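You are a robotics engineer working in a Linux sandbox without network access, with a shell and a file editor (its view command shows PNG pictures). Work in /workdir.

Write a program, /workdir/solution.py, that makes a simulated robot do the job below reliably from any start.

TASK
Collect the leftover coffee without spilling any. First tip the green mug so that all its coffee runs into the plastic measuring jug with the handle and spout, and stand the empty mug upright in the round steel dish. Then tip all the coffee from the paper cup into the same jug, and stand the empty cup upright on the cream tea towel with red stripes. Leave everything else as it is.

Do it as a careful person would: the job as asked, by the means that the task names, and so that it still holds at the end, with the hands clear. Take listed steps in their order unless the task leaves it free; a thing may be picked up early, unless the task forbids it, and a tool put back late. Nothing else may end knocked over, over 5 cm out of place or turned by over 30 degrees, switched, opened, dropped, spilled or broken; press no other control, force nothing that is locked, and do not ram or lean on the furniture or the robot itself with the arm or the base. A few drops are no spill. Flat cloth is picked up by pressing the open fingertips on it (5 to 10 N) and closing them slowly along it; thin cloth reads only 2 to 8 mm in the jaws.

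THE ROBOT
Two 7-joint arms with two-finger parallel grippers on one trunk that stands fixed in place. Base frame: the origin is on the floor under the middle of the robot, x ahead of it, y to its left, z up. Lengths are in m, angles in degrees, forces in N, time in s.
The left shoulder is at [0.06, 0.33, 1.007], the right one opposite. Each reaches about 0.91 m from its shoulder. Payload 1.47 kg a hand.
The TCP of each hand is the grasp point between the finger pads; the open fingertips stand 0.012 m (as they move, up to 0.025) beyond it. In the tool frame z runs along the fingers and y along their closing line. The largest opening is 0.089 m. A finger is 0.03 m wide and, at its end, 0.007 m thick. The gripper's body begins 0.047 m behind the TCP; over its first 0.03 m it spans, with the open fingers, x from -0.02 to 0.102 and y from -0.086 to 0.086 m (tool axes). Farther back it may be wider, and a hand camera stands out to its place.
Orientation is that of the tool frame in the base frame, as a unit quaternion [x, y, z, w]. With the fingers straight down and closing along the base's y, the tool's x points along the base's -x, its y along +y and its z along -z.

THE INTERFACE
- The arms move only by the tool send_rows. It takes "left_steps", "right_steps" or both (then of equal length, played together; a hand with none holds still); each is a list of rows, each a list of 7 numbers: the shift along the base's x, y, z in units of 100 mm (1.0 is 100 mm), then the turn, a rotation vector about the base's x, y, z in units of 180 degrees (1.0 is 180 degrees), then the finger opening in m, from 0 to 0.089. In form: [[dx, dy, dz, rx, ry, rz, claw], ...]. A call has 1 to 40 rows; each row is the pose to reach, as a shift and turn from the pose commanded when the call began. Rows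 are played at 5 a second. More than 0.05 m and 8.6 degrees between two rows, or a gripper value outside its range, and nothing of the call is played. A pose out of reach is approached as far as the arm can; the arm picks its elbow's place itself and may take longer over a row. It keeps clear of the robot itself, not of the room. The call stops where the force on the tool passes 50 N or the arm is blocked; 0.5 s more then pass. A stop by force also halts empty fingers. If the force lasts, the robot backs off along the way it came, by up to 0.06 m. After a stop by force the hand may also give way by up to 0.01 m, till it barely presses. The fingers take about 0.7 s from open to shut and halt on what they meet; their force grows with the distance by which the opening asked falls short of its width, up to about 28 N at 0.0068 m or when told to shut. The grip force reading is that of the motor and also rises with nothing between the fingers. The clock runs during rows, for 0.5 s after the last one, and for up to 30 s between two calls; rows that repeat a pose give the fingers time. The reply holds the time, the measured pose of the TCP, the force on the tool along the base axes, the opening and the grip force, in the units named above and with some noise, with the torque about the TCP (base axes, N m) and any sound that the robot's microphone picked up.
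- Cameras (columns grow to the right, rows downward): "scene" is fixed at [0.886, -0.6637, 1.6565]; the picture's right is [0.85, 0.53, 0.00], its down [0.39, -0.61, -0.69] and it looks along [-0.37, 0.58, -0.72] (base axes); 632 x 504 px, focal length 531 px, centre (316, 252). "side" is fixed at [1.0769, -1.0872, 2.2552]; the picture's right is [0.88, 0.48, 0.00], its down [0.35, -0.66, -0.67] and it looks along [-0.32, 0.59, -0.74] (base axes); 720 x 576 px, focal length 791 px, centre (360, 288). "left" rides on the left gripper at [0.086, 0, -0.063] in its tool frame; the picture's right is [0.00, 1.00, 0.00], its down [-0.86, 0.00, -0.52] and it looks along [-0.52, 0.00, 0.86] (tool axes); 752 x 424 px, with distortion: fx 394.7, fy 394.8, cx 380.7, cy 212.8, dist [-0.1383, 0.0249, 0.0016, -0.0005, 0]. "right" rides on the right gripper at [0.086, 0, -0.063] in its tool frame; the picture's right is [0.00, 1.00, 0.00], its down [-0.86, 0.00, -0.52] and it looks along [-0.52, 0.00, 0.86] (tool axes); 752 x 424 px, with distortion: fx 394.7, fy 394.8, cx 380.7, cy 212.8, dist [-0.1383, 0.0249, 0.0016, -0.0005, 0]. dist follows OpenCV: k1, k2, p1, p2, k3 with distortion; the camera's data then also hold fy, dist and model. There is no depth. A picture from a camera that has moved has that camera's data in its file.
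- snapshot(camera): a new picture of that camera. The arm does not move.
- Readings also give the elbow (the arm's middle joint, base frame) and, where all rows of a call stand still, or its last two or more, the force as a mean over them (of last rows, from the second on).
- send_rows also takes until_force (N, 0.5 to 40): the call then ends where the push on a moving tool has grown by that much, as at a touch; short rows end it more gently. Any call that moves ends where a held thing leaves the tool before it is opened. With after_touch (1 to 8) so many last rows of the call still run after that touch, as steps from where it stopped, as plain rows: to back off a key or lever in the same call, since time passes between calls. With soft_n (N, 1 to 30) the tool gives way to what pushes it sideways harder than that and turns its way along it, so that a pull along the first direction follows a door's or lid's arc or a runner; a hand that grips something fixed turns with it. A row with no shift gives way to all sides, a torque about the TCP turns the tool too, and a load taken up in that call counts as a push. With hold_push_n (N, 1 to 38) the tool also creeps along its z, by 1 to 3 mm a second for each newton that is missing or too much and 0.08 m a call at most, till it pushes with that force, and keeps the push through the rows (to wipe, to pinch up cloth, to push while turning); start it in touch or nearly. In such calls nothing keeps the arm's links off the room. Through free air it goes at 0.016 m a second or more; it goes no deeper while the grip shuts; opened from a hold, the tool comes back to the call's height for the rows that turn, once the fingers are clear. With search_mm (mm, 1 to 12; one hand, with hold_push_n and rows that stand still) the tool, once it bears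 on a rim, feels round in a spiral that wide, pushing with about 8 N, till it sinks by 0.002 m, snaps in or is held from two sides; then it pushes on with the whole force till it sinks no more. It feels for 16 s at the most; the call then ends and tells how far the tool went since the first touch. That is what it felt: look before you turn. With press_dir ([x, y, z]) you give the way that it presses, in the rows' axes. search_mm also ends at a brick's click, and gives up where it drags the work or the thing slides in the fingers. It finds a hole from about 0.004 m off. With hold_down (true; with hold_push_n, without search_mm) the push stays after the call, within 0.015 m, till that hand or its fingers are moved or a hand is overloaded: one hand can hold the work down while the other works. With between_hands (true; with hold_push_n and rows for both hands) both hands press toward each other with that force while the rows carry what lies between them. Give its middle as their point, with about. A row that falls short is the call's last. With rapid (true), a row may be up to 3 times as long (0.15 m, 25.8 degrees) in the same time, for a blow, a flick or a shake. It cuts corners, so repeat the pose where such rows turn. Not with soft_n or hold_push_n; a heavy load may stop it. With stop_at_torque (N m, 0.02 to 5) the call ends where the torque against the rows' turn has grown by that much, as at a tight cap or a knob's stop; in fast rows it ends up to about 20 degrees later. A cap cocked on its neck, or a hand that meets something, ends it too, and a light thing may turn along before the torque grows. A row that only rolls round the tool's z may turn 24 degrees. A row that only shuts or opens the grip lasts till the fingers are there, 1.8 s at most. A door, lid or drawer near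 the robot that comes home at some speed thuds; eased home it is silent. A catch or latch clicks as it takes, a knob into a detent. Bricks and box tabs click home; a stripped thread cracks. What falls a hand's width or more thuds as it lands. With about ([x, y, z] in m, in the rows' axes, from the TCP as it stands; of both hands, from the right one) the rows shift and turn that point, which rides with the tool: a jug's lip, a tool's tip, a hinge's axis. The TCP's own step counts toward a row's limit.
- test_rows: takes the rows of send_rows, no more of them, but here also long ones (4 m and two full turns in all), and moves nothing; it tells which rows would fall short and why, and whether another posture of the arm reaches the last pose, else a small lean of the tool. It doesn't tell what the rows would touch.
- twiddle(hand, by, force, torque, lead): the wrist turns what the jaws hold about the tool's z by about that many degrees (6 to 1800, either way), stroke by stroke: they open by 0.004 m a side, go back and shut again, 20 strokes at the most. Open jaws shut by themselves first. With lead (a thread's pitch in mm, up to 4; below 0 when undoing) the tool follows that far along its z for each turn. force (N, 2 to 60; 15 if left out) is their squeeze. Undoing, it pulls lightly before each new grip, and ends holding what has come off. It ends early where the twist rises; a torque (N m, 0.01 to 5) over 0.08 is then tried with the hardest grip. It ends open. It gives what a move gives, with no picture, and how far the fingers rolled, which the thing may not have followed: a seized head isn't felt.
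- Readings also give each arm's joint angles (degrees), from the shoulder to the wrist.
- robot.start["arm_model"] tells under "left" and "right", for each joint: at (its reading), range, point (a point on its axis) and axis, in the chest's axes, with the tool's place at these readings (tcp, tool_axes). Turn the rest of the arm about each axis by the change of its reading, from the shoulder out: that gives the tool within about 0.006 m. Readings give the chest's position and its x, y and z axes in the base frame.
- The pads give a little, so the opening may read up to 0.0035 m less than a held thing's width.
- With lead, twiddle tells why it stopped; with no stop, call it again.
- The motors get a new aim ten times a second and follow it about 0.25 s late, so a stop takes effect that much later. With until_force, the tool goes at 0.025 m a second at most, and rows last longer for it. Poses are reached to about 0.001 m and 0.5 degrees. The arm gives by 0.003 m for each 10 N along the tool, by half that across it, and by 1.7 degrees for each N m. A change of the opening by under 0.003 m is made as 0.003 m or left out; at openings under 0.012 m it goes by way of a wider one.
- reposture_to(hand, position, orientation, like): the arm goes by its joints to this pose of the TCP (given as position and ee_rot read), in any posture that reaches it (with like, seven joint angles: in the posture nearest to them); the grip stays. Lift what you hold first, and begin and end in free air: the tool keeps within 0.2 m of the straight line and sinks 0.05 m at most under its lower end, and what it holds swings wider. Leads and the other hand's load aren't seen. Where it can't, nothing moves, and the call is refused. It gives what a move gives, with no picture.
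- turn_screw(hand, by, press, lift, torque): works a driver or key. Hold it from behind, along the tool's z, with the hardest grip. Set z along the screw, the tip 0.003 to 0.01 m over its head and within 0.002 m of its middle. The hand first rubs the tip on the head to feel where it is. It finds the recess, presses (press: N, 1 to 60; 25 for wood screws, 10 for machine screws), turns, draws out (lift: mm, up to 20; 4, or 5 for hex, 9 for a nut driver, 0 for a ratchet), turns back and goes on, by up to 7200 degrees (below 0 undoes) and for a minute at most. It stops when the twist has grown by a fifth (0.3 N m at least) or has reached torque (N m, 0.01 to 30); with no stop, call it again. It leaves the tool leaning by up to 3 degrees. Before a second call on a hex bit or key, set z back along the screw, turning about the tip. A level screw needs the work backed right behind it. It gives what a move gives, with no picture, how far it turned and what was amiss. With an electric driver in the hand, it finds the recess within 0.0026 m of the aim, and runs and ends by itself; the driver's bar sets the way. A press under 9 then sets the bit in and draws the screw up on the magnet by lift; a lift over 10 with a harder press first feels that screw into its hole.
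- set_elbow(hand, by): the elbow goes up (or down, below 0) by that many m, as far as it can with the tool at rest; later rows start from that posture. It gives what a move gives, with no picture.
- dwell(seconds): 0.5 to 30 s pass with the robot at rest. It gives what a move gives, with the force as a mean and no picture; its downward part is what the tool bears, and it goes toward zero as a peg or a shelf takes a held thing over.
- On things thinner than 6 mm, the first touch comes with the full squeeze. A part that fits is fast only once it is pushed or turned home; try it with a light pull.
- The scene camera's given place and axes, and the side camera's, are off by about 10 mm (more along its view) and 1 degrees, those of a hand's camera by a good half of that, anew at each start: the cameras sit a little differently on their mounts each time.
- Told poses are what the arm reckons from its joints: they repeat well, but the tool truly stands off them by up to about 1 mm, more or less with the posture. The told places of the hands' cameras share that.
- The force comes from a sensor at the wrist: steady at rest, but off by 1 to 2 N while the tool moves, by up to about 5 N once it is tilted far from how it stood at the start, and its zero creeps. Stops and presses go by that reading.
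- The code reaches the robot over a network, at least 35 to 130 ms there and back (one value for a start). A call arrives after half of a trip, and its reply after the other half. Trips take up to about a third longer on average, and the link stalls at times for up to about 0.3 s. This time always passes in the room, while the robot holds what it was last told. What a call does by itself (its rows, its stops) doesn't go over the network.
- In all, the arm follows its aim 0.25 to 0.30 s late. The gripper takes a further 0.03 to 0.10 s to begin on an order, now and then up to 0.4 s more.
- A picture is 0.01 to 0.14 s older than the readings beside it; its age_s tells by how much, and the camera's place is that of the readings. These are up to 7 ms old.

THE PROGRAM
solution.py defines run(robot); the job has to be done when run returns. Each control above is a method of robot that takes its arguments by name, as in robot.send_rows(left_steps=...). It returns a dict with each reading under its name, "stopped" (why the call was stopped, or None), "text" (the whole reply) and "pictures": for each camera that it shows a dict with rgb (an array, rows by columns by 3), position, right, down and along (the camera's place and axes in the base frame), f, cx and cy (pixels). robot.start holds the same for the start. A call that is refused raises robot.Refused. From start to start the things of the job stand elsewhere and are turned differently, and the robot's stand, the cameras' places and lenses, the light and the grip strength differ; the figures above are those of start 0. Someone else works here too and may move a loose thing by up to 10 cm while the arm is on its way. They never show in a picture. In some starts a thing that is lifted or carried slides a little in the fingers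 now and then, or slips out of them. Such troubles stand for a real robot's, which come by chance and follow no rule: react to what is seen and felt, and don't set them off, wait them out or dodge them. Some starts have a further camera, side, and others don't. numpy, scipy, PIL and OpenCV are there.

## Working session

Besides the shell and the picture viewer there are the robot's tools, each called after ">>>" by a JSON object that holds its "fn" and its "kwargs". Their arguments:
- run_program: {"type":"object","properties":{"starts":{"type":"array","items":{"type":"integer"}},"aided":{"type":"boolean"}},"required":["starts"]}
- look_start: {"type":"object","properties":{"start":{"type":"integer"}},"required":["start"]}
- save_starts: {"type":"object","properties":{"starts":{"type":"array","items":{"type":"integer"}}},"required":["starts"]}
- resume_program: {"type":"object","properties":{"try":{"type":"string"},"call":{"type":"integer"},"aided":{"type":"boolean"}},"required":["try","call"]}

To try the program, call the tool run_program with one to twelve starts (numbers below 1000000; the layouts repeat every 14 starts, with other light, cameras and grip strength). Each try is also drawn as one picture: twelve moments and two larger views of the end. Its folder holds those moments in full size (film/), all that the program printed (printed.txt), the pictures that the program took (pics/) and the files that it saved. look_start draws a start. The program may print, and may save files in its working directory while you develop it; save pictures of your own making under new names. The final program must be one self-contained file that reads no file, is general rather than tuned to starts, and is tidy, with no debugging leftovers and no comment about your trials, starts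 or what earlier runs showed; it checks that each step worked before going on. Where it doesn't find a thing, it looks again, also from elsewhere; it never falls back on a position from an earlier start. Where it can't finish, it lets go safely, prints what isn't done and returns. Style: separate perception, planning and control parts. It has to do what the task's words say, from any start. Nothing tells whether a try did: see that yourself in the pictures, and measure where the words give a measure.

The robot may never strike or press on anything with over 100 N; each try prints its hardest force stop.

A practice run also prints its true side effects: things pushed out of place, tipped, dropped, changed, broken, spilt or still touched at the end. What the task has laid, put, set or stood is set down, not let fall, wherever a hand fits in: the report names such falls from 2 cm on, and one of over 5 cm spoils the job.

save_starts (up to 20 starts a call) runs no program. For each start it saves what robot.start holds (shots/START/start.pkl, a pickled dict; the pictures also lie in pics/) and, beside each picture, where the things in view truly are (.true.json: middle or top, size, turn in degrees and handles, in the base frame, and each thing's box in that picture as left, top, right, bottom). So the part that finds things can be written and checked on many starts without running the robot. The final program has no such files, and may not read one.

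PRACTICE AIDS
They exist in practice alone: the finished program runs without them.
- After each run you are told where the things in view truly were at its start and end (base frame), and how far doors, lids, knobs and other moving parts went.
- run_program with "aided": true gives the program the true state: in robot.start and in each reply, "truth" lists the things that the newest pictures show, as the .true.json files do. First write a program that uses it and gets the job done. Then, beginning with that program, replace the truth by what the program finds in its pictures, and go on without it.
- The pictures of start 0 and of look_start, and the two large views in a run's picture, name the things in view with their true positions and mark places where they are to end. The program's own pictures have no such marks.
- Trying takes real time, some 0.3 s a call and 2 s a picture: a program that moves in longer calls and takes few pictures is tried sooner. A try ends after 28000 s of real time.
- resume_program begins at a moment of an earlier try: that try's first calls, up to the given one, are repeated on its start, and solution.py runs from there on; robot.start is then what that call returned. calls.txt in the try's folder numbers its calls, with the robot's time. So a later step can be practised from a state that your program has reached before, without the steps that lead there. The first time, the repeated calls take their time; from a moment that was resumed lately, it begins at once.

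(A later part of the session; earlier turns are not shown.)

```bash
cd /workdir && sed -n 1000,1479p solution.py
```

```text
    def choose_set_down(self, load, tool, spots, support):
        """The direction in which the hand points, and the spot."""
        return self.set_downs(self.holding(load, tool), load, spots, support).choice[0]

    def choose_views(self, target, yaw, pitch, distance):
        """Tool poses and postures, best first, that show the target from about the given direction."""
        wishes = np.array([(a * DEG, b * DEG, c) for a in (-40, -20, 0, 20, 40) for b in (0, 15) for c in (0, 0.07)])
        cameras = np.array([upright(target, yaw + a) @ frame(np.zeros(3), pitched(pitch + b) @ turn(UP * np.pi / 2))
                            @ frame([0, 0, -distance - c]) for a, b, c in wishes])
        tools = cameras @ np.linalg.inv(CAMERA_IN_TOOL)
        which, joints = self.kinematics.postures(tools)
        if not len(which):
            return []
        tools = tools[which]
        cost = (self.swing_cost(joints) + self.follow(joints, tools[:, None])[1] + np.abs(wishes[which]) @ [3, 3, 8]
                + IMPOSSIBLE * (tools[:, 2, 3] < self.world.table + FREE_HEIGHT + 0.01))
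        return [(tools[k], joints[k]) for k in np.argsort(cost) if cost[k] < IMPOSSIBLE]


# ======================================================================================
# Control
# ======================================================================================

OPEN = 0.089
ROW_TIME = 0.2
ROWS_PER_CALL = 40


class Slipped(Trouble):
    """The fingers seem to have lost their vessel."""


class Arm:
    """Moves one arm and keeps its latest readings."""

    def __init__(self, robot, side):
        self.robot, self.side = robot, side
        self.kinematics = Kinematics(robot.start, side)
        self.opening, self.load = OPEN, None
        self.read(robot.start)

    def read(self, reply):
        """Take the readings from a reply; returns why the call was stopped, if it was."""
        def reading(name):
            return np.asarray(reply[f"{self.side}_{name}"], float)
        self.tool = frame(reading("position"), Rotation.from_quat(reading("ee_rot")).as_matrix())
        self.joints, self.width = np.radians(reading("joint angles")), reading("width")
        return reply.get("stopped")

    def spheres(self):
        return self.kinematics.spheres(self.joints[None])[0]

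    def play(self, tools, **options):
        """Go through tool poses, one a row; returns whether the arm was stopped on the way."""
        for first in range(0, len(tools), ROWS_PER_CALL):
            part = tools[first:first + ROWS_PER_CALL]
            rows = np.c_[(place_of(part) - place_of(self.tool)) / 0.1, turn_between(self.tool, part) / np.pi,
                         np.full(len(part), self.opening)]
            stopped = self.read(self.robot.send_rows(**{f"{self.side}_steps": rows.tolist()}, **options))
            if self.load and "left the tool" in (stopped or ""):
                raise Slipped(f"the {self.load.shape.name} slipped in the fingers")
            if stopped:
                return True
        return False

    def follow(self, tools):
        """Go through tool poses in free air."""
        self.play(tools)
        self.check_arrival(tools[-1])

    def way_to(self, goal):
        """The distance and the angle from the tool to a pose."""
        return np.array([length(place_of(goal) - place_of(self.tool)), length(turn_between(self.tool, goal))])

    def is_at(self, goal, distance, angle):
        return all(self.way_to(goal) < [distance, angle])

    def check_arrival(self, goal):
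        if not self.is_at(goal, 0.008, 4 * DEG):
            raise Trouble(f"the {self.side} arm did not get where it was sent")

    def rows_to(self, goal, speed, spin=25 * DEG):
        """How many rows it takes to the goal at these mean speeds."""
        distance, angle = self.way_to(goal)
        return int(max(distance / speed, angle / spin) / ROW_TIME) + 2

    def move(self, goal, speed=0.08):
        if not self.is_at(goal, 0.002, 1.5 * DEG):
            self.follow(glide(self.tool, goal, eased(self.rows_to(goal, speed))))

    def feel(self, goal, speed, force):
        """Go straight toward the goal till something pushes back; returns whether something did."""
        return self.play(glide(self.tool, goal, even(self.rows_to(goal, speed))), until_force=force)

    def swing(self, goal, joints):
        """Go to the goal by the joints, ending in about the given posture; returns whether there was a way."""
        try:
            self.read(self.robot.reposture_to(
                hand=self.side, position=place_of(goal).tolist(),
                orientation=Rotation.from_matrix(goal[:3, :3]).as_quat().tolist(), like=np.degrees(joints).tolist()))
        except self.robot.Refused:
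            return False
        self.check_arrival(goal)
        return True

    def set_fingers(self, opening):
        self.opening = float(opening)
        self.play(np.repeat(self.tool[None], 5, 0))

    def release(self):
        self.load = None
        self.set_fingers(OPEN)

    def rest(self, seconds):
        self.read(self.robot.dwell(seconds=seconds))


# ======================================================================================
# The job
# ======================================================================================

ATTEMPTS = 5
VESSELS = (MUG, JUG, CUP, DISH)
LOOK_TILTS = (30 * DEG, 55 * DEG)       # at these the jug and the hold are checked again
EMPTY_TILT = 100 * DEG                  # beyond this a vessel's wall slopes down to its lip
POUR_SPEED = 10 * DEG
RETURN_SPEED = 18 * DEG


def has_moved(before, after):
    return length(after.rim - before.rim) > SAME_PLACE or abs(wrap(after.yaw - before.yaw)) > 25 * DEG


class Job:
    """The steps of the task. Each looks before it acts, and plans anew when things have been moved."""

    def __init__(self, robot):
        self.robot = robot
        self.arms = [Arm(robot, side) for side in SIDES]
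        self.eyes = Eyes(robot)
        self.world, self.views = None, []
        self.origins = {}
        self.emptied, self.placed = set(), set()

    def other(self, arm):
        return self.arms[arm is self.arms[0]]

    def carrier(self):
        """The arm that holds a vessel, if one does."""
        return next((arm for arm in self.arms if arm.load), None)

    def planner(self, arm):
        return Planner(arm.kinematics, arm.joints, self.world, self.other(arm).spheres())

    def free_height(self):
        return self.world.table + FREE_HEIGHT

    # ---- looking

    def aim_camera(self, arm, target, yaw, pitch, distance):
        """Point a free hand's camera at the target; returns whether that was possible.

        The yaw counts toward the bench's middle, from that hand's side.
        """
        yaw *= -np.sign(arm.kinematics.shoulder[1])
        return any(arm.swing(*view) for view in self.planner(arm).choose_views(target, yaw, pitch, distance)[:3])

    def other_views(self, targets):
        """Take pictures of the targets from ever new places, with the hands that are empty."""
        for yaw, pitch in ((70, 45), (20, 65), (110, 60), (45, 30)):
            for target in targets:
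                for arm in sorted(self.arms, key=lambda arm: length(arm.kinematics.shoulder - target)):
                    if not arm.load and self.aim_camera(arm, target, yaw * DEG, pitch * DEG, 0.5):
                        self.views = self.eyes.look(self.arms)
                        yield self.views
                        break

    def across_bench(self):
        return [at_height([0.55, y, 0], self.world.table) for y in (0.0, 0.35, -0.35)]

    def survey(self):
        """Look at the bench from several sides, correct the cameras' poses and find everything."""
        first = self.eyes.first_look(self.arms)
        self.world = World(calibrate(first, min(arm.tool[2, 3] for arm in self.arms) - 0.4, 0.25))
        learn_wood(first, self.world.table)
        views = self.eyes.first_look(self.arms)
        for yaw, pitch, outward in ((50 * DEG, 65 * DEG, 1.0), (90 * DEG, 40 * DEG, 0.0)):
            for arm in self.arms:
                ahead = at_height(arm.kinematics.shoulder * [1, outward, 1] + [0.42, 0, 0], self.world.table)
                self.aim_camera(arm, ahead, yaw, pitch, 0.55)
            views += self.eyes.look(self.arms)
        self.world.table = calibrate(views, self.world.table, 0.06)
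        self.update(views, VESSELS)
        self.find(*(shape for shape in VESSELS if shape not in self.world.things))
        self.find_towel(views)
        self.world.clutter = map_clutter(views, self.world)

    def update(self, views, shapes, anywhere=False):
        """Bring the standing vessels up to date with the pictures; returns the shapes that they show."""
        seen = set()
        for shape in shapes:
            thing = locate(shape, views, self.world, anywhere)
            if thing:
                self.world.things[shape] = thing
                seen.add(shape)
        return seen

    def look(self):
        """Take pictures, and note how the load lies and where things stand; returns the shapes seen standing."""
        self.views = self.eyes.look(self.arms)
        if self.carrier():
            self.check_hold(self.carrier())
        return self.update(self.views, list(self.world.things))

    def check_hold(self, arm):
        load = locate_in_hand(arm.load, arm.tool, arm.width, self.views, self.world)
        if not load and arm.width < arm.opening + 0.004:
            raise Slipped(f"the {arm.load.shape.name} is not seen in the fingers")
        arm.load = load or arm.load
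        if opening_for(arm.load) < arm.opening - 0.003:     # a tapered vessel has slid to where it is slimmer
            arm.set_fingers(opening_for(arm.load))

    def confirm(self, *needed):
        """Look without moving; returns whether the needed vessels are seen and nothing has been moved."""
        before = dict(self.world.things)
        seen = self.look()
        return seen >= set(needed) and not any(has_moved(before[shape], self.world.things[shape]) for shape in seen)

    def find(self, *needed):
        """Look till the needed vessels are seen, from elsewhere if need be. Empty hands must be in free air."""
        seen = self.look()
        missing = [shape for shape in needed if shape not in seen]
        if not missing:
            return
        known = [self.world.things[shape].rim for shape in missing if shape in self.world.things]
        for views in self.other_views(known or self.across_bench()):
            missing = [shape for shape in missing
                       if not self.update(views, [shape]) and not self.update(views, [shape], anywhere=True)]
            if not missing:
                return
        raise Trouble(f"cannot see the {' and the '.join(shape.name for shape in missing)} standing")

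    def find_towel(self, views):
        more_views = self.other_views([target + [0.2, 0, 0] for target in self.across_bench()])
        while not (towel := locate_towel(views, self.world)):
            more = next(more_views, None)
            if not more:
                raise Trouble("cannot see the tea towel")
            views = views + more
        self.world.towel = towel

    # ---- picking up

    def withdraw(self, arm, distance):
        """Take the open hand back from a vessel and up into free air."""
        arm.move(backed_off(arm.tool, distance), 0.04)
        arm.move(raised_to(arm.tool, max(self.free_height(), arm.tool[2, 3])))

    def choose_approach(self, shape):
        """The nearest arm that can deal with the vessel, with its approach; the other one is set to watch the jug."""
        thing = self.world.things[shape]
        way = np.array([thing.rim, self.world.things[DISH].rim if shape is MUG else place_of(self.world.towel.pose)])
        for arm in sorted(self.arms, key=lambda arm: length(way - arm.kinematics.shoulder).sum()):
            self.aim_camera(self.other(arm), self.world.things[JUG].rim, 90 * DEG, 35 * DEG, 0.45)
            try:
                return arm, *self.planner(arm).choose_grasp(thing, shape not in self.emptied)
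            except Trouble as trouble:
                print(f"With the {arm.side} arm: {trouble}.")
        raise Trouble(f"neither arm can deal with the {shape.name}")

    def pick_up(self, shape):
        """Take hold of the vessel, looking before each part of the approach; returns the arm that has it."""
        grip = GRIPS[shape]
        for _ in range(ATTEMPTS):
            arm, yaw, posture = self.choose_approach(shape)

            def grasp(distance):
                return backed_off(upright(self.world.things[shape].rim, yaw) @ grip.hold(), distance)

            if not arm.swing(raised_to(grasp(grip.standoff), self.free_height()), posture):
                self.aim_camera(arm, self.world.things[shape].rim, 0, 65 * DEG, 0.45)       # begin from elsewhere
            elif self.confirm(shape) and not arm.feel(grasp(grip.standoff), 0.025, 5) and self.confirm(shape):
                if not arm.feel(grasp(0), 0.025, 4) and self.confirm(shape) and self.close_on(arm, shape, yaw):
                    return arm
                self.withdraw(arm, grip.standoff)
            self.withdraw(arm, 0)
            self.find(shape)
        raise Trouble(f"could not get hold of the {shape.name}")

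    def close_on(self, arm, shape, yaw):
        """Close the fingers on the vessel, if it stands between them, and raise it."""
        thing = self.world.things[shape]
        hold = np.linalg.inv(upright(thing.rim, yaw)) @ arm.tool
        if length(place_of(hold) - place_of(GRIPS[shape].hold())) > 0.008:
            return False
        hold[1, 3] = 0          # the fingers centre it
        load = Load(shape, hold, thing.yaw - yaw)
        arm.set_fingers(opening_for(load))
        arm.load = load
        self.origins.setdefault(shape, at_height(thing.rim, self.world.table))
        del self.world.things[shape]
        arm.move(frame(0.012 * UP) @ arm.tool, 0.015)
        self.look()
        self.raise_load(arm)
        return True

    def raise_load(self, arm):
        """Bring the vessel upright to the height at which it is carried."""
        arm.move(self.planner(arm).raised(arm.load, arm.tool) @ arm.load.hold, 0.06)

    def carry(self, arm, goal):
        """Carry the upright vessel to a pose at that height."""
        self.raise_load(arm)
        rows = min(arm.rows_to(goal @ arm.load.hold, 0.07, 15 * DEG), ROWS_PER_CALL)
        path = carry_path(arm.load.pose(arm.tool), goal, arm.kinematics.shoulder, eased(rows))
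        arm.follow(path @ arm.load.hold)

    # ---- pouring

    def pour(self, arm):
        """Carry the vessel over the jug and empty it there."""
        shape = arm.load.shape
        for _ in range(ATTEMPTS):
            self.find(JUG)
            direction, slant = self.planner(arm).choose_pour(arm.load, arm.tool)
            self.carry(arm, pour_path(arm.load, self.world.things[JUG], direction, slant, np.zeros(1))[0])
            if self.tip_out(arm, direction, slant):
                self.emptied.add(shape)
                return
        raise Trouble(f"could not empty the {shape.name}")

    def tip_out(self, arm, direction, slant):
        """Tip the vessel while the jug is seen under its lip, and right it again; returns whether it ran dry."""
        def tip(start, end, speed):
            tilts = np.linspace(start, end, int(abs(end - start) / speed / ROW_TIME) + 2)
            path = pour_path(arm.load, jug, direction, slant, tilts) @ arm.load.hold
            arm.move(path[0], 0.04)
            arm.follow(path[1:])

        def has_run_dry():
            arm.rest(2.5)
            self.look()
            own_view = next(view for view in self.views if view.camera.name == arm.side)
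            return (arm.load.pose(arm.tool)[2, 2] < np.cos(EMPTY_TILT)
                    and not is_running(arm.load, arm.tool, slant, own_view))

        jug, tilt, dry = self.world.things[JUG], 0.0, False
        for next_tilt in (*LOOK_TILTS, FULL_TILT, FULL_TILT, FULL_TILT):
            if JUG not in self.look() or length(self.world.things[JUG].rim - jug.rim) > SAME_PLACE:
                break
            jug = self.world.things[JUG]
            tip(tilt, next_tilt, POUR_SPEED)
            tilt = next_tilt
            dry = tilt == FULL_TILT and has_run_dry()
            if dry:
                break
        tip(tilt, 0.0, RETURN_SPEED)
        return dry

    # ---- putting down

    def put_down(self, arm, destination):
        """Stand the vessel on one of the spots that destination() names, and let go of it."""
        shape, support = arm.load.shape, destination()[1]
        for _ in range(ATTEMPTS):
            self.find(*support)
            yaw, chosen = self.planner(arm).choose_set_down(arm.load, arm.tool, *destination())

            def goal(height=0.0):
                spot = min((spot for spot, _ in destination()[0]), key=lambda spot: length(spot - chosen))
                return standing(arm.load, spot + height * UP, yaw)

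            self.carry(arm, raised_to(goal(), self.planner(arm).carry_height(shape)))
            if not self.confirm(*support):
                continue
            arm.move(goal(0.045) @ arm.load.hold, 0.06)
            if self.confirm(*support) and self.touch_down(arm, goal):
                self.stand_clear(arm)
                return
            self.raise_load(arm)
        raise Trouble(f"could not stand the {shape.name} down")

    def touch_down(self, arm, goal):
        """Lower the vessel till it stands; returns whether it does so at the expected height."""
        soft = GRIPS[arm.load.shape].soft
        arm.move(goal(0.03) @ arm.load.hold, 0.04)
        for _ in range(3):
            touched = arm.feel(goal(-0.003 if soft else -0.008) @ arm.load.hold, 0.01, 2.5)
            self.look()
            if (soft or touched) and arm.load.pose(arm.tool)[2, 3] < goal(0.006)[2, 3]:
                return True
        return False

    def stand_clear(self, arm):
        """Open the hand and take it away; the vessel is expected to stand below where it was held."""
        load, pose = arm.load, arm.load.pose(arm.tool)
        foot = pose[:3, 3] - load.shape.height * pose[:3, 2]
        self.world.things[load.shape] = Thing(load.shape, self.world.stand(load.shape, foot[None, :2])[0],
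                                              bearing(pose[:3, 0]) + load.handle, LEAST_FIT)
        arm.release()
        self.withdraw(arm, GRIPS[load.shape].standoff)

    def recover(self, arm):
        """After a slip: go on with the vessel if it is still seen in the fingers, else let it stand."""
        arm.rest(1.0)
        self.views = self.eyes.look(self.arms)
        try:
            self.check_hold(arm)
            arm.move(frame(CARRY_GAP * UP) @ arm.tool, 0.04)
            self.raise_load(arm)
        except Slipped:
            self.stand_clear(arm)

    # ---- the whole

    def is_placed(self, shape):
        """Look whether the vessel stands upright where it belongs."""
        if shape is MUG:
            self.find(MUG, DISH)
            return length((self.world.things[MUG].rim - self.world.things[DISH].rim)[:2]) < DISH.rim - MUG.foot
        self.find(CUP)
        self.find_towel(self.views)
        return self.world.towel.inset(self.world.things[CUP].rim) > CUP.foot

    def clear_away(self, shape):
        """Empty the vessel into the jug and stand it where it belongs."""
        for _ in range(ATTEMPTS):
            try:
                arm = self.carrier() or self.pick_up(shape)
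                if shape not in self.emptied:
                    self.pour(arm)
                if shape is CUP:
                    self.find_towel(self.views)
                self.put_down(arm, lambda: self.planner(arm).destination(shape))
            except Slipped as trouble:
                print(f"Trying again: {trouble}.")
                self.recover(self.carrier())
            if not self.carrier() and self.is_placed(shape) and shape in self.emptied:
                self.placed.add(shape)
                return
        raise Trouble(f"the {shape.name} does not stay where it belongs")

    def carry_out(self):
        self.survey()
        self.clear_away(MUG)
        self.clear_away(CUP)
        self.placed.remove(MUG)
        if self.is_placed(MUG):
            self.placed.add(MUG)
        else:
            self.clear_away(MUG)

    def let_go(self):
        """Stand a vessel that is still held back on the bench, and take the hands up."""
        for arm in self.arms:
            try:
                if arm.load:
                    origin = self.origins[arm.load.shape]
                    self.put_down(arm, lambda: self.planner(arm).spare_spots(origin))
                elif self.world:
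                    self.withdraw(arm, 0)
            except (Trouble, self.robot.Refused) as trouble:
                print(f"The {arm.side} hand stays where it is: {trouble}.")

    def left_undone(self):
        return ([f"empty the {shape.name} into the jug" for shape in (MUG, CUP) if shape not in self.emptied]
                + [f"stand the {shape.name} {place}" for shape, place in ((MUG, "in the dish"), (CUP, "on the towel"))
                   if shape not in self.placed])


def run(robot):
    job = Job(robot)
    try:
        job.carry_out()
    except (Trouble, robot.Refused) as trouble:
        print(f"Stopped: {trouble}.")
        job.let_go()
    undone = job.left_undone()
    print(f"Not done: {'; '.join(undone)}." if undone else "Done.")
```

```bash
cd /workdir && cat runs/012_start3011/calls.txt | cut -c1-160 && cat runs/012_start3011/printed.txt && ls runs/012_start3011/pics | grep png | tr '\n' ' ' && ls runs/012_start3011/film
```

```text
1 6.3 s reposture_to
2 9.6 s reposture_to
3 9.7 s snapshot
4 9.8 s snapshot
5 9.8 s snapshot
6 9.9 s snapshot
7 12.6 s reposture_to
8 14.4 s reposture_to
9 14.4 s snapshot
10 14.5 s snapshot
11 14.6 s snapshot
12 14.7 s snapshot
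13 41.9 s snapshot
14 42.0 s snapshot
15 42.1 s snapshot
16 42.2 s snapshot
17 46.0 s reposture_to
18 49.1 s reposture_to
19 49.2 s snapshot
20 49.4 s snapshot
21 49.5 s snapshot
22 49.6 s snapshot
23 57.8 s send_rows
24 57.9 s snapshot
25 58.0 s snapshot
26 58.0 s snapshot
27 58.1 s snapshot
28 62.8 s send_rows
29 62.9 s snapshot
30 63.0 s snapshot
31 63.1 s snapshot
32 63.2 s snapshot
33 65.8 s send_rows
34 67.7 s send_rows
35 67.7 s snapshot
36 67.8 s snapshot
37 67.9 s snapshot
38 68.0 s snapshot
39 72.8 s send_rows
40 72.9 s snapshot
41 73.0 s snapshot
42 73.1 s snapshot
43 73.2 s snapshot
44 76.1 s send_rows
45 82.5 s send_rows
46 82.6 s snapshot
47 82.7 s snapshot
48 82.8 s snapshot
49 82.8 s snapshot
50 85.1 s send_rows
51 88.9 s send_rows
52 89.0 s snapshot
53 89.1 s snapshot
54 89.2 s snapshot
55 89.2 s snapshot
56 93.6 s send_rows
57 93.7 s snapshot
58 93.8 s snapshot
59 93.8 s snapshot
60 93.9 s snapshot
61 101.5 s send_rows
62 104.5 s dwell
63 104.6 s snapshot
64 104.7 s snapshot
65 104.8 s snapshot
66 104.8 s snapshot
67 107.1 s send_rows
68 114.0 s send_rows
69 114.1 s snapshot
70 114.2 s snapshot
71 114.3 s snapshot
72 114.3 s snapshot
73 124.3 s send_rows
74 124.4 s snapshot
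75 124.5 s snapshot
76 124.6 s snapshot
77 124.7 s snapshot
78 128.8 s send_rows
79 128.8 s snapshot
80 128.9 s snapshot
81 129.0 s snapshot
82 129.1 s snapshot
83 131.3 s send_rows
84 135.3 s send_rows
85 135.4 s snapshot
86 135.4 s snapshot
87 135.5 s snapshot
88 135.6 s snapshot
89 138.7 s send_rows
90 141.4 s send_rows
91 143.8 s send_rows
92 143.9 s snapshot
93 144.0 s snapshot
94 144.1 s snapshot
95 144.1 s snapshot
96 146.8 s reposture_to
97 152.0 s reposture_to
98 152.1 s snapshot
99 152.2 s snapshot
100 152.2 s snapshot
101 152.3 s snapshot
102 160.9 s send_rows
103 161.0 s snapshot
104 161.0 s snapshot
105 161.1 s snapshot
106 161.2 s snapshot
107 165.9 s send_rows
108 166.0 s snapshot
109 166.1 s snapshot
110 166.1 s snapshot
111 166.2 s snapshot
112 168.7 s send_rows
113 170.5 s send_rows
114 170.6 s snapshot
115 170.7 s snapshot
116 170.8 s snapshot
117 170.8 s snapshot
118 175.9 s send_rows
119 176.0 s snapshot
120 176.1 s snapshot
121 176.2 s snapshot
122 176.2 s snapshot
123 183.5 s send_rows
124 183.6 s snapshot
125 183.7 s snapshot
126 183.7 s snapshot
127 183.8 s snapshot
128 188.7 s send_rows
129 188.8 s snapshot
130 188.9 s snapshot
131 189.0 s snapshot
132 189.1 s snapshot
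133 191.1 s send_rows
134 194.3 s send_rows
135 194.4 s snapshot
136 194.4 s snapshot
137 194.5 s snapshot
138 194.6 s snapshot
139 201.8 s send_rows
140 204.9 s dwell
141 204.9 s snapshot
142 205.0 s snapshot
143 205.1 s snapshot
144 205.2 s snapshot
145 213.4 s send_rows
146 214.0 s snapshot
147 214.0 s snapshot
148 214.1 s snapshot
149 214.2 s snapshot
150 220.4 s send_rows
151 220.4 s snapshot
152 220.5 s snapshot
153 220.6 s snapshot
154 220.7 s snapshot
155 225.2 s send_rows
156 225.2 s snapshot
157 225.3 s snapshot
158 225.4 s snapshot
159 225.5 s snapshot
160 227.8 s send_rows
161 232.4 s send_rows
162 232.4 s snapshot
163 232.5 s snapshot
164 232.6 s snapshot
165 232.7 s snapshot
166 236.0 s send_rows
167 239.0 s send_rows
168 242.1 s send_rows
169 242.1 s snapshot
170 242.2 s snapshot
171 242.3 s snapshot
172 242.4 s snapshot
173 243.9 s snapshot
174 244.0 s snapshot
175 244.1 s snapshot
176 244.2 s snapshot
Done.
000_left.png 000_right.png 000_scene.png 000_side.png 004_scene.png 005_right.png 006_left.png 007_side.png 010_scene.png 011_right.png 012_left.png 013_side.png 014_scene.png 015_right.png 016_left.png 017_side.png 021_scene.png 022_right.png 023_left.png 024_side.png 027_scene.png 028_right.png 029_left.png 030_side.png 032_scene.png 033_right.png 034_left.png 035_side.png 038_scene.png 039_right.png 040_left.png 041_side.png 044_scene.png 045_right.png 046_left.png 047_side.png 051_scene.png 052_right.png 053_left.png 054_side.png 058_scene.png 059_right.png 060_left.png 061_side.png 063_scene.png 064_right.png 065_left.png 066_side.png 070_scene.png 071_right.png 072_left.png 073_side.png 077_scene.png 078_right.png 079_left.png 080_side.png 083_scene.png 084_right.png 085_left.png 086_side.png 088_scene.png 089_right.png 090_left.png 091_side.png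 094_scene.png 095_right.png 096_left.png 097_side.png 102_scene.png 103_right.png 104_left.png 105_side.png 109_scene.png 110_right.png 111_left.png 112_side.png 115_scene.png 116_right.png 117_left.png 118_side.png 120_scene.png 121_right.png 122_left.png 123_side.png 126_scene.png 127_right.png 128_left.png 129_side.png 131_scene.png 132_right.png 133_left.png 134_side.png 136_scene.png 137_right.png 138_left.png 139_side.png 141_scene.png 142_right.png 143_left.png 144_side.png 147_scene.png 148_right.png 149_left.png 150_side.png 154_scene.png 155_right.png 156_left.png 157_side.png 159_scene.png 160_right.png 161_left.png 162_side.png 164_scene.png 165_right.png 166_left.png 167_side.png 169_scene.png 170_right.png 171_left.png 172_side.png 175_scene.png 176_right.png 177_left.png 178_side.png 182_scene.png 183_right.png 184_left.png 185_side.png 186_scene.png 187_right.png 188_left.png 189_side.png 00_0s.png
01_42s.png
02_58s.png
03_83s.png
04_94s.png
05_114s.png
06_135s.png
07_152s.png
08_171s.png
09_205s.png
10_225s.png
11_244s.png
```

```bash
cd /workdir && python3 - <<'E'
import cv2,numpy as np
d='runs/012_start3011/pics/'
names=['029_left','040_left','065_left','072_left','079_left','090_left','096_left','121_right','132_right','142_right','160_right','176_right']
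ims=[]
for n in names:
    im=cv2.imread(d+n+'.png'); im=cv2.resize(im,(470,265),interpolation=cv2.INTER_AREA)
    im=(255*(im/255.)**0.65).astype(np.uint8)
    cv2.putText(im,n,(4,18),0,.6,(0,255,255),2); ims.append(im)
cv2.imwrite('v/dry.png',np.vstack([np.hstack(ims[i:i+3]) for i in range(0,12,3)]))
E
```

```text
(no output)
```

View /workdir/v/dry.png

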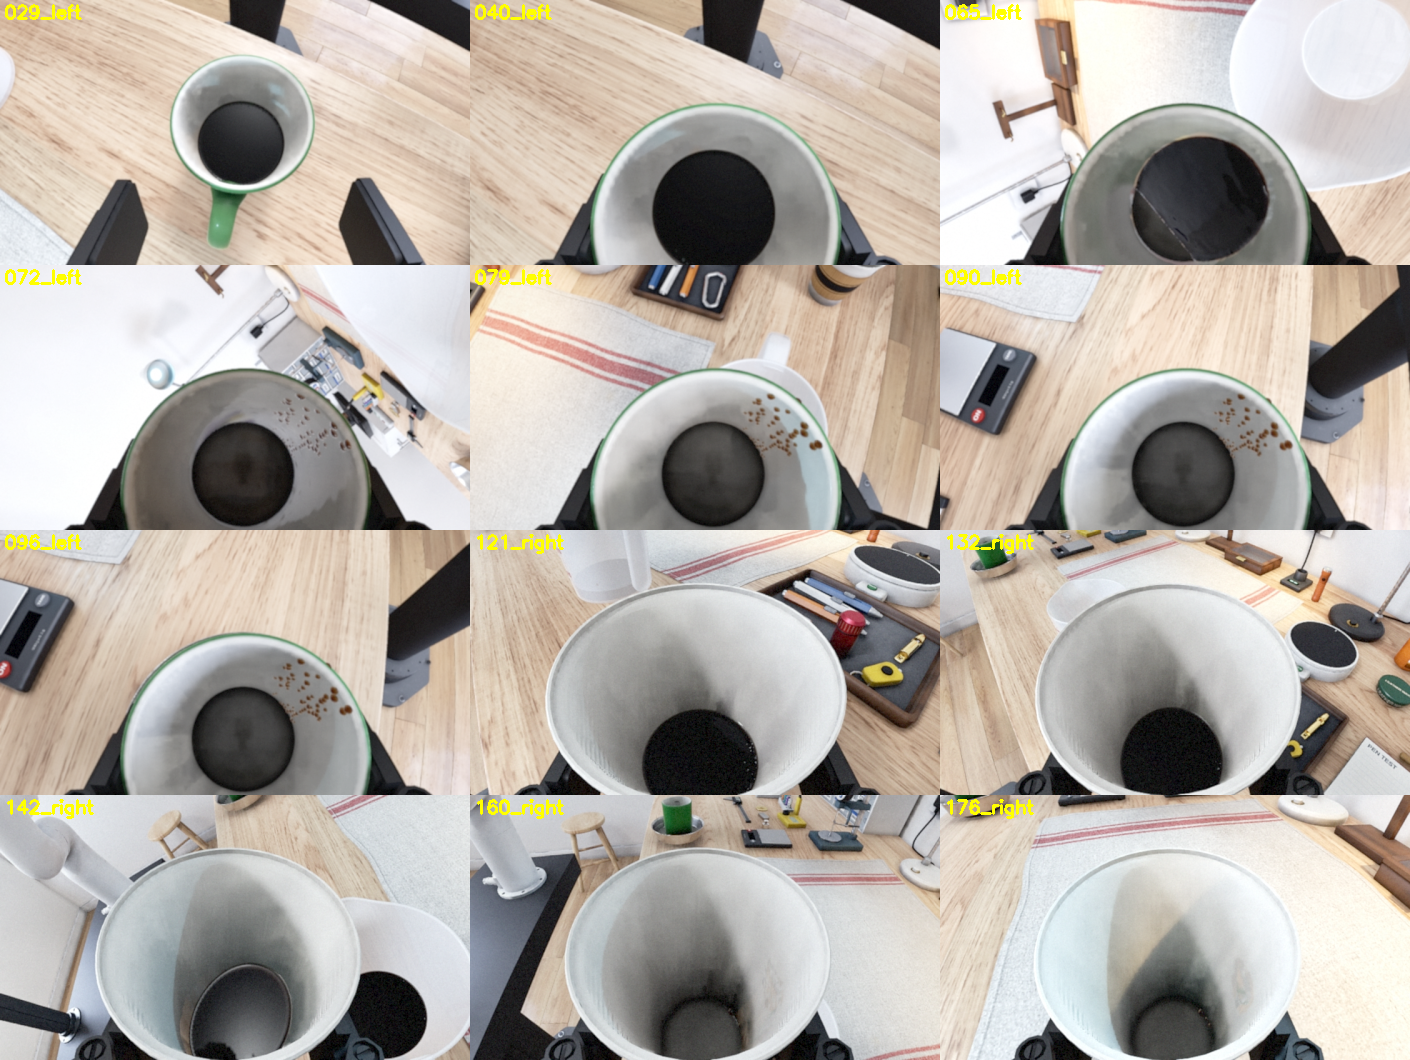

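>>> {"fn": "run_program", "kwargs": {"starts": [3018,3019,3020,3021,3022,3023,3024]}}

```text
start 3018: the program ran to its end; ended at 250 s after 173 calls; force stops 0; side effects: none; picture: runs/013_start3018/film.png
truly, at the start (base frame, m): mug middle [0.492, 0.195, 0.807], turned -128.0 degrees; measuring jug middle [0.446, -0.056, 0.832], turned -124.0 degrees; parts dish top [0.512, 0.465, 0.774], turned 26.0 degrees; paper cup middle [0.425, -0.356, 0.816], turned -28.0 degrees; striped linen tea towel middle [0.841, 0.05, 0.761], its own corners [[0.631, 0.355, 0.761], [0.634, -0.245, 0.761], [1.056, -0.249, 0.761], [1.054, 0.351, 0.762]], 100% lying open
truly, at the end (base frame, m): mug middle [0.51, 0.452, 0.821], turned -101.0 degrees; measuring jug middle [0.446, -0.056, 0.832], turned -124.0 degrees; parts dish top [0.512, 0.465, 0.774], turned 26.0 degrees; paper cup middle [0.833, 0.053, 0.817], turned -71.0 degrees; striped linen tea towel middle [0.841, 0.05, 0.761], its own corners [[0.631, 0.355, 0.761], [0.634, -0.245, 0.761], [1.056, -0.249, 0.761], [1.054, 0.351, 0.762]], 100% lying open; steel parts dish middle [0.512, 0.465, 0.781], turned 26.0 degrees; tare key middle [0.676, 0.416, 0.777], slid to -0.0 (shut 0.0, open 0.002); show case lid middle [1.127, -0.02, 0.79], turned to -0.0 degrees (shut 0.0, open 100.0); white slider pen middle [0.74, -0.346, 0.769], turned -92.0 degrees; blue slider pen middle [0.766, -0.35, 0.769], turned -87.0 degrees; steel carabiner middle [0.669, -0.329, 0.767], turned -82.0 degrees; white pen thumb slider middle [0.74, -0.356, 0.776], slid to 0.0 (shut 0.0, open 0.008); blue pen thumb slider middle [0.766, -0.36, 0.776], slid to 0.0 (shut 0.0, open 0.008); orange slider pen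 middle [0.713, -0.352, 0.769], turned -86.0 degrees; carabiner gate middle [0.656, -0.33, 0.767], turned to -0.0 degrees (shut 0.0, open 32.0); show case middle [1.128, -0.02, 0.773], turned -90.0 degrees
truly, parts that move: tare key slides from 0 (shut) to 2 (open) mm: -0 at the start, -0 to -0 on the way, -0 at the end; scale power key slides from 0 (shut) to 2 (open) mm: -0 at the start, -0 to -0 on the way, -0 at the end; gauge zero key slides from 0 (shut) to 2 (open) mm: -0 at the start, -0 to -0 on the way, -0 at the end; gauge power key slides from 0 (shut) to 2 (open) mm: -0 at the start, -0 to -0 on the way, -0 at the end; fob light button slides from 0 (shut) to 2 (open) mm: -0 at the start, -0 to -0 on the way, -0 at the end; carabiner gate turns from 0 (shut) to 32 (open) degrees: -0 at the start, -0 to -0 on the way, -0 at the end; orange pen thumb slider slides from 0 (shut) to 8 (open) mm: 0 at the start, 0 to 0 on the way, 0 at the end; white pen thumb slider slides from 0 (shut) to 8 (open) mm: 0 at the start, 0 to 0 on the way, 0 at the end
Done.

start 3019: the program ran to its end; ended at 262 s after 179 calls; force stops 0; side effects: none; picture: runs/013_start3019/film.png
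truly, at the start (base frame, m): mug middle [0.382, 0.148, 0.807], turned -13.0 degrees; measuring jug middle [0.416, -0.152, 0.832], turned -9.0 degrees; parts dish top [0.414, 0.441, 0.774], turned 23.0 degrees; paper cup middle [0.507, -0.505, 0.816], turned 164.0 degrees; striped linen tea towel middle [0.791, 0.05, 0.761], its own corners [[0.581, 0.355, 0.761], [0.584, -0.245, 0.761], [1.006, -0.249, 0.761], [1.004, 0.351, 0.762]], 100% lying open
truly, at the end (base frame, m): mug middle [0.418, 0.445, 0.821], turned 68.0 degrees; measuring jug middle [0.416, -0.152, 0.832], turned -9.0 degrees; parts dish top [0.414, 0.441, 0.774], turned 23.0 degrees; paper cup middle [0.714, 0.053, 0.817], turned -156.0 degrees; striped linen tea towel middle [0.791, 0.05, 0.761], its own corners [[0.581, 0.355, 0.761], [0.584, -0.245, 0.761], [1.006, -0.249, 0.761], [1.004, 0.351, 0.762]], 100% lying open; white slider pen middle [0.69, -0.346, 0.769], turned -92.0 degrees; blue slider pen middle [0.716, -0.35, 0.769], turned -87.0 degrees; steel carabiner middle [0.619, -0.329, 0.767], turned -82.0 degrees; carabiner gate middle [0.606, -0.33, 0.767], turned to -0.0 degrees (shut 0.0, open 32.0); orange slider pen middle [0.663, -0.352, 0.769], turned -86.0 degrees; steel parts dish middle [0.414, 0.441, 0.781], turned 23.0 degrees; turntable key middle [0.766, -0.368, 0.777], slid to -0.0 (shut 0.0, open 0.002); turntable platter middle [0.848, -0.368, 0.792], turned to -0.0 degrees (shut 0.0, open 360.0); show case lid middle [1.077, -0.02, 0.79], turned to -0.0 degrees (shut 0.0, open 100.0); capsule cap middle [0.62, -0.397, 0.802], turned -90.0 degrees; felt tray middle [0.665, -0.382, 0.768], turned -90.0 degrees
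truly, parts that move: tare key slides from 0 (shut) to 2 (open) mm: -0 at the start, -0 to -0 on the way, -0 at the end; scale power key slides from 0 (shut) to 2 (open) mm: -0 at the start, -0 to -0 on the way, -0 at the end; gauge zero key slides from 0 (shut) to 2 (open) mm: -0 at the start, -0 to -0 on the way, -0 at the end; gauge power key slides from 0 (shut) to 2 (open) mm: -0 at the start, -0 to -0 on the way, -0 at the end; contact arm turns from 0 (shut) to 78 (open) degrees: -0 at the start, -0 to -0 on the way, -0 at the end; lifting lever turns from 0 (shut) to 38 (open) degrees: -0 at the start, -0 to -0 on the way, -0 at the end; fob light button slides from 0 (shut) to 2 (open) mm: -0 at the start, -0 to -0 on the way, -0 at the end; carabiner gate turns from 0 (shut) to 32 (open) degrees: -0 at the start, -0 to -0 on the way, -0 at the end
Done.

start 3020: the program ran to its end; ended at 247 s after 176 calls; force stops 0; side effects: none; picture: runs/013_start3020/film.png
truly, at the start (base frame, m): mug middle [0.51, 0.17, 0.807], turned -133.0 degrees; measuring jug middle [0.524, -0.114, 0.832], turned -82.0 degrees; parts dish top [0.505, 0.509, 0.774], turned 108.0 degrees; paper cup middle [0.421, -0.359, 0.816], turned 53.0 degrees; striped linen tea towel middle [0.841, 0.05, 0.761], its own corners [[0.631, 0.355, 0.761], [0.634, -0.245, 0.761], [1.056, -0.249, 0.761], [1.054, 0.351, 0.762]], 100% lying open
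truly, at the end (base frame, m): mug middle [0.504, 0.495, 0.821], turned -105.0 degrees; measuring jug middle [0.524, -0.114, 0.832], turned -82.0 degrees; parts dish top [0.505, 0.509, 0.774], turned 108.0 degrees; paper cup middle [0.726, -0.011, 0.817], turned 40.0 degrees; striped linen tea towel middle [0.841, 0.05, 0.761], its own corners [[0.631, 0.355, 0.761], [0.634, -0.245, 0.761], [1.056, -0.249, 0.761], [1.054, 0.351, 0.762]], 100% lying open; steel carabiner middle [0.669, -0.329, 0.767], turned -82.0 degrees; white slider pen middle [0.74, -0.346, 0.769], turned -92.0 degrees; carabiner gate middle [0.656, -0.33, 0.767], turned to -0.0 degrees (shut 0.0, open 32.0); orange slider pen middle [0.713, -0.352, 0.769], turned -86.0 degrees; blue slider pen middle [0.766, -0.35, 0.769], turned -87.0 degrees; capsule cap middle [0.67, -0.397, 0.802], turned -90.0 degrees; turntable key middle [0.816, -0.368, 0.777], slid to -0.0 (shut 0.0, open 0.002); felt tray middle [0.715, -0.382, 0.768], turned -90.0 degrees; pill capsule middle [0.67, -0.397, 0.782], turned -90.0 degrees; tare key middle [0.676, 0.416, 0.777], slid to -0.0 (shut 0.0, open 0.002); turntable platter middle [0.898, -0.368, 0.792], turned to -0.0 degrees (shut 0.0, open 360.0)
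truly, parts that move: tare key slides from 0 (shut) to 2 (open) mm: -0 at the start, -0 to -0 on the way, -0 at the end; scale power key slides from 0 (shut) to 2 (open) mm: -0 at the start, -0 to -0 on the way, -0 at the end; gauge zero key slides from 0 (shut) to 2 (open) mm: -0 at the start, -0 to -0 on the way, -0 at the end; gauge power key slides from 0 (shut) to 2 (open) mm: -0 at the start, -0 to -0 on the way, -0 at the end; fob light button slides from 0 (shut) to 2 (open) mm: -0 at the start, -0 to -0 on the way, -0 at the end; carabiner gate turns from 0 (shut) to 32 (open) degrees: -0 at the start, -0 to -0 on the way, -0 at the end; orange pen thumb slider slides from 0 (shut) to 8 (open) mm: 0 at the start, 0 to 0 on the way, 0 at the end; blue pen thumb slider slides from 0 (shut) to 8 (open) mm: 0 at the start, 0 to 0 on the way, 0 at the end
Done.

start 3021: the program ran to its end; ended at 265 s after 178 calls; force stops 0; side effects: none; picture: runs/013_start3021/film.png
truly, at the start (base frame, m): mug middle [0.448, 0.191, 0.807], turned -46.0 degrees; measuring jug middle [0.353, -0.1, 0.832], turned 1.0 degrees; parts dish top [0.416, 0.463, 0.774], turned -109.0 degrees; paper cup middle [0.431, -0.509, 0.816], turned 49.0 degrees; striped linen tea towel middle [0.741, 0.05, 0.761], its own corners [[0.531, 0.355, 0.761], [0.534, -0.245, 0.761], [0.957, -0.248, 0.761], [0.953, 0.351, 0.762]], 100% lying open
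truly, at the end (base frame, m): mug middle [0.423, 0.449, 0.821], turned -49.0 degrees; measuring jug middle [0.353, -0.1, 0.832], turned 1.0 degrees; parts dish top [0.416, 0.463, 0.774], turned -109.0 degrees; paper cup middle [0.721, 0.053, 0.817], turned 154.0 degrees; striped linen tea towel middle [0.741, 0.05, 0.761], its own corners [[0.531, 0.355, 0.761], [0.534, -0.245, 0.761], [0.957, -0.248, 0.761], [0.953, 0.351, 0.762]], 100% lying open; lifting lever middle [0.81, 0.368, 0.851], turned to -0.0 degrees (shut 0.0, open 38.0); steel parts dish middle [0.416, 0.463, 0.781], turned -109.0 degrees
truly, parts that move: scale power key slides from 0 (shut) to 2 (open) mm: -0 at the start, -0 to -0 on the way, -0 at the end; fob light button slides from 0 (shut) to 2 (open) mm: -0 at the start, -0 to -0 on the way, -0 at the end; tare key slides from 0 (shut) to 2 (open) mm: -0 at the start, -0 to -0 on the way, -0 at the end; gauge zero key slides from 0 (shut) to 2 (open) mm: -0 at the start, -0 to -0 on the way, -0 at the end; gauge power key slides from 0 (shut) to 2 (open) mm: -0 at the start, -0 to -0 on the way, -0 at the end; contact arm turns from 0 (shut) to 78 (open) degrees: -0 at the start, -0 to -0 on the way, -0 at the end; lifting lever turns from 0 (shut) to 38 (open) degrees: -0 at the start, -0 to -0 on the way, -0 at the end; gauge plunger slides from 0 (shut) to 30 (open) mm: -0 at the start, -0 to -0 on the way, -0 at the end
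Done.

start 3022: the program ran to its end; ended at 251 s after 176 calls; force stops 0; side effects: none; picture: runs/013_start3022/film.png
truly, at the start (base frame, m): mug middle [0.489, 0.128, 0.807], turned -156.0 degrees; measuring jug middle [0.48, -0.035, 0.832], turned -90.0 degrees; parts dish top [0.474, 0.476, 0.774], turned 85.0 degrees; paper cup middle [0.366, -0.436, 0.816], turned -103.0 degrees; striped linen tea towel middle [0.791, 0.1, 0.761], its own corners [[0.581, 0.405, 0.761], [0.584, -0.195, 0.761], [1.006, -0.199, 0.761], [1.004, 0.401, 0.762]], 100% lying open
truly, at the end (base frame, m): mug middle [0.474, 0.465, 0.821], turned -96.0 degrees; measuring jug middle [0.48, -0.035, 0.832], turned -90.0 degrees; paper cup middle [0.655, 0.164, 0.817], turned 24.0 degrees; striped linen tea towel middle [0.791, 0.1, 0.761], its own corners [[0.581, 0.405, 0.761], [0.584, -0.195, 0.761], [1.006, -0.199, 0.761], [1.004, 0.401, 0.762]], 100% lying open; steel parts dish middle [0.474, 0.476, 0.781], turned 85.0 degrees; tare key middle [0.626, 0.466, 0.777], slid to -0.0 (shut 0.0, open 0.002); scale power key middle [0.63, 0.534, 0.777], slid to -0.0 (shut 0.0, open 0.002); pocket scale middle [0.672, 0.498, 0.769], turned -93.0 degrees; lifting lever middle [0.86, 0.418, 0.851], turned to -0.0 degrees (shut 0.0, open 38.0); gauge zero key middle [0.847, 0.475, 0.908], slid to -0.0 (shut 0.0, open 0.002); gauge power key middle [0.847, 0.495, 0.908], slid to -0.0 (shut 0.0, open 0.002)
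truly, parts that move: tare key slides from 0 (shut) to 2 (open) mm: -0 at the start, -0 to -0 on the way, -0 at the end; scale power key slides from 0 (shut) to 2 (open) mm: -0 at the start, -0 to -0 on the way, -0 at the end; gauge zero key slides from 0 (shut) to 2 (open) mm: -0 at the start, -0 to -0 on the way, -0 at the end; gauge power key slides from 0 (shut) to 2 (open) mm: -0 at the start, -0 to -0 on the way, -0 at the end; lifting lever turns from 0 (shut) to 38 (open) degrees: -0 at the start, -0 to -0 on the way, -0 at the end; fob light button slides from 0 (shut) to 2 (open) mm: -0 at the start, -0 to -0 on the way, -0 at the end; carabiner gate turns from 0 (shut) to 32 (open) degrees: -0 at the start, -0 to -0 on the way, -0 at the end; orange pen thumb slider slides from 0 (shut) to 8 (open) mm: 0 at the start, 0 to 0 on the way, 0 at the end
Done.

start 3023: the program ran to its end; ended at 301 s after 213 calls; force stops 0; side effects: none; picture: runs/013_start3023/film.png
truly, at the start (base frame, m): mug middle [0.441, 0.272, 0.807], turned -6.0 degrees; measuring jug middle [0.466, -0.121, 0.832], turned -45.0 degrees; parts dish top [0.51, 0.559, 0.774], turned -96.0 degrees; paper cup middle [0.42, -0.481, 0.816], turned 34.0 degrees; striped linen tea towel middle [0.841, 0.05, 0.761], its own corners [[0.631, 0.355, 0.761], [0.634, -0.245, 0.761], [1.056, -0.249, 0.761], [1.054, 0.351, 0.762]], 100% lying open
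truly, at the end (base frame, m): mug middle [0.519, 0.563, 0.821], turned 41.0 degrees; measuring jug middle [0.466, -0.121, 0.832], turned -45.0 degrees; paper cup middle [0.83, 0.056, 0.817], turned 155.0 degrees; striped linen tea towel middle [0.841, 0.05, 0.761], its own corners [[0.631, 0.355, 0.761], [0.634, -0.245, 0.761], [1.056, -0.249, 0.761], [1.054, 0.351, 0.762]], 100% lying open; lifting lever middle [0.91, 0.368, 0.851], turned to -0.0 degrees (shut 0.0, open 38.0)
truly, parts that move: tare key slides from 0 (shut) to 2 (open) mm: -0 at the start, -0 to -0 on the way, -0 at the end; scale power key slides from 0 (shut) to 2 (open) mm: -0 at the start, -0 to -0 on the way, -0 at the end; gauge zero key slides from 0 (shut) to 2 (open) mm: -0 at the start, -0 to -0 on the way, -0 at the end; gauge power key slides from 0 (shut) to 2 (open) mm: -0 at the start, -0 to -0 on the way, -0 at the end; fob light button slides from 0 (shut) to 2 (open) mm: -0 at the start, -0 to -0 on the way, -0 at the end; carabiner gate turns from 0 (shut) to 32 (open) degrees: -0 at the start, -0 to -0 on the way, -0 at the end; orange pen thumb slider slides from 0 (shut) to 8 (open) mm: 0 at the start, 0 to 0 on the way, 0 at the end; white pen thumb slider slides from 0 (shut) to 8 (open) mm: 0 at the start, 0 to 0 on the way, 0 at the end
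Trying again: the paper cup slipped in the fingers.
Done.

start 3024: the program ran to its end; ended at 254 s after 175 calls; force stops 0; side effects: none; picture: runs/013_start3024/film.png
truly, at the start (base frame, m): mug middle [0.533, 0.232, 0.807], turned 171.0 degrees; measuring jug middle [0.559, 0.024, 0.832], turned 2.0 degrees; parts dish top [0.545, 0.42, 0.774], turned 2.0 degrees; paper cup middle [0.534, -0.407, 0.816], turned 73.0 degrees; striped linen tea towel middle [0.891, 0.1, 0.761], its own corners [[0.681, 0.405, 0.761], [0.684, -0.195, 0.761], [1.106, -0.199, 0.761], [1.104, 0.401, 0.762]], 100% lying open
truly, at the end (base frame, m): mug middle [0.537, 0.396, 0.821], turned -128.0 degrees; measuring jug middle [0.559, 0.024, 0.832], turned 2.0 degrees; paper cup middle [0.879, -0.027, 0.817], turned 161.0 degrees; striped linen tea towel middle [0.891, 0.1, 0.761], its own corners [[0.681, 0.405, 0.761], [0.684, -0.195, 0.761], [1.106, -0.199, 0.761], [1.104, 0.401, 0.762]], 100% lying open; steel parts dish middle [0.545, 0.42, 0.781], turned 2.0 degrees; white slider pen middle [0.79, -0.296, 0.769], turned -92.0 degrees; steel carabiner middle [0.719, -0.279, 0.767], turned -82.0 degrees; blue slider pen middle [0.816, -0.3, 0.769], turned -87.0 degrees; carabiner gate middle [0.706, -0.28, 0.767], turned to -0.0 degrees (shut 0.0, open 32.0); white pen thumb slider middle [0.79, -0.306, 0.776], slid to 0.0 (shut 0.0, open 0.008); orange slider pen middle [0.763, -0.302, 0.769], turned -86.0 degrees; blue pen thumb slider middle [0.816, -0.31, 0.776], slid to 0.0 (shut 0.0, open 0.008); orange pen thumb slider middle [0.764, -0.312, 0.776], slid to 0.0 (shut 0.0, open 0.008); turntable key middle [0.866, -0.318, 0.777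], slid to -0.0 (shut 0.0, open 0.002); capsule cap middle [0.72, -0.347, 0.802], turned -90.0 degrees; felt tray middle [0.765, -0.332, 0.768], turned -90.0 degrees
truly, parts that move: tare key slides from 0 (shut) to 2 (open) mm: -0 at the start, -0 to -0 on the way, -0 at the end; scale power key slides from 0 (shut) to 2 (open) mm: -0 at the start, -0 to -0 on the way, -0 at the end; fob light button slides from 0 (shut) to 2 (open) mm: -0 at the start, -0 to -0 on the way, -0 at the end; carabiner gate turns from 0 (shut) to 32 (open) degrees: -0 at the start, -0 to -0 on the way, -0 at the end; orange pen thumb slider slides from 0 (shut) to 8 (open) mm: 0 at the start, 0 to 0 on the way, 0 at the end; white pen thumb slider slides from 0 (shut) to 8 (open) mm: 0 at the start, 0 to 0 on the way, 0 at the end; blue pen thumb slider slides from 0 (shut) to 8 (open) mm: 0 at the start, 0 to 0 on the way, 0 at the end; turntable platter turns from 0 (shut) to 360 (open) degrees: -0 at the start, -0 to -0 on the way, -0 at the end
Done.
```

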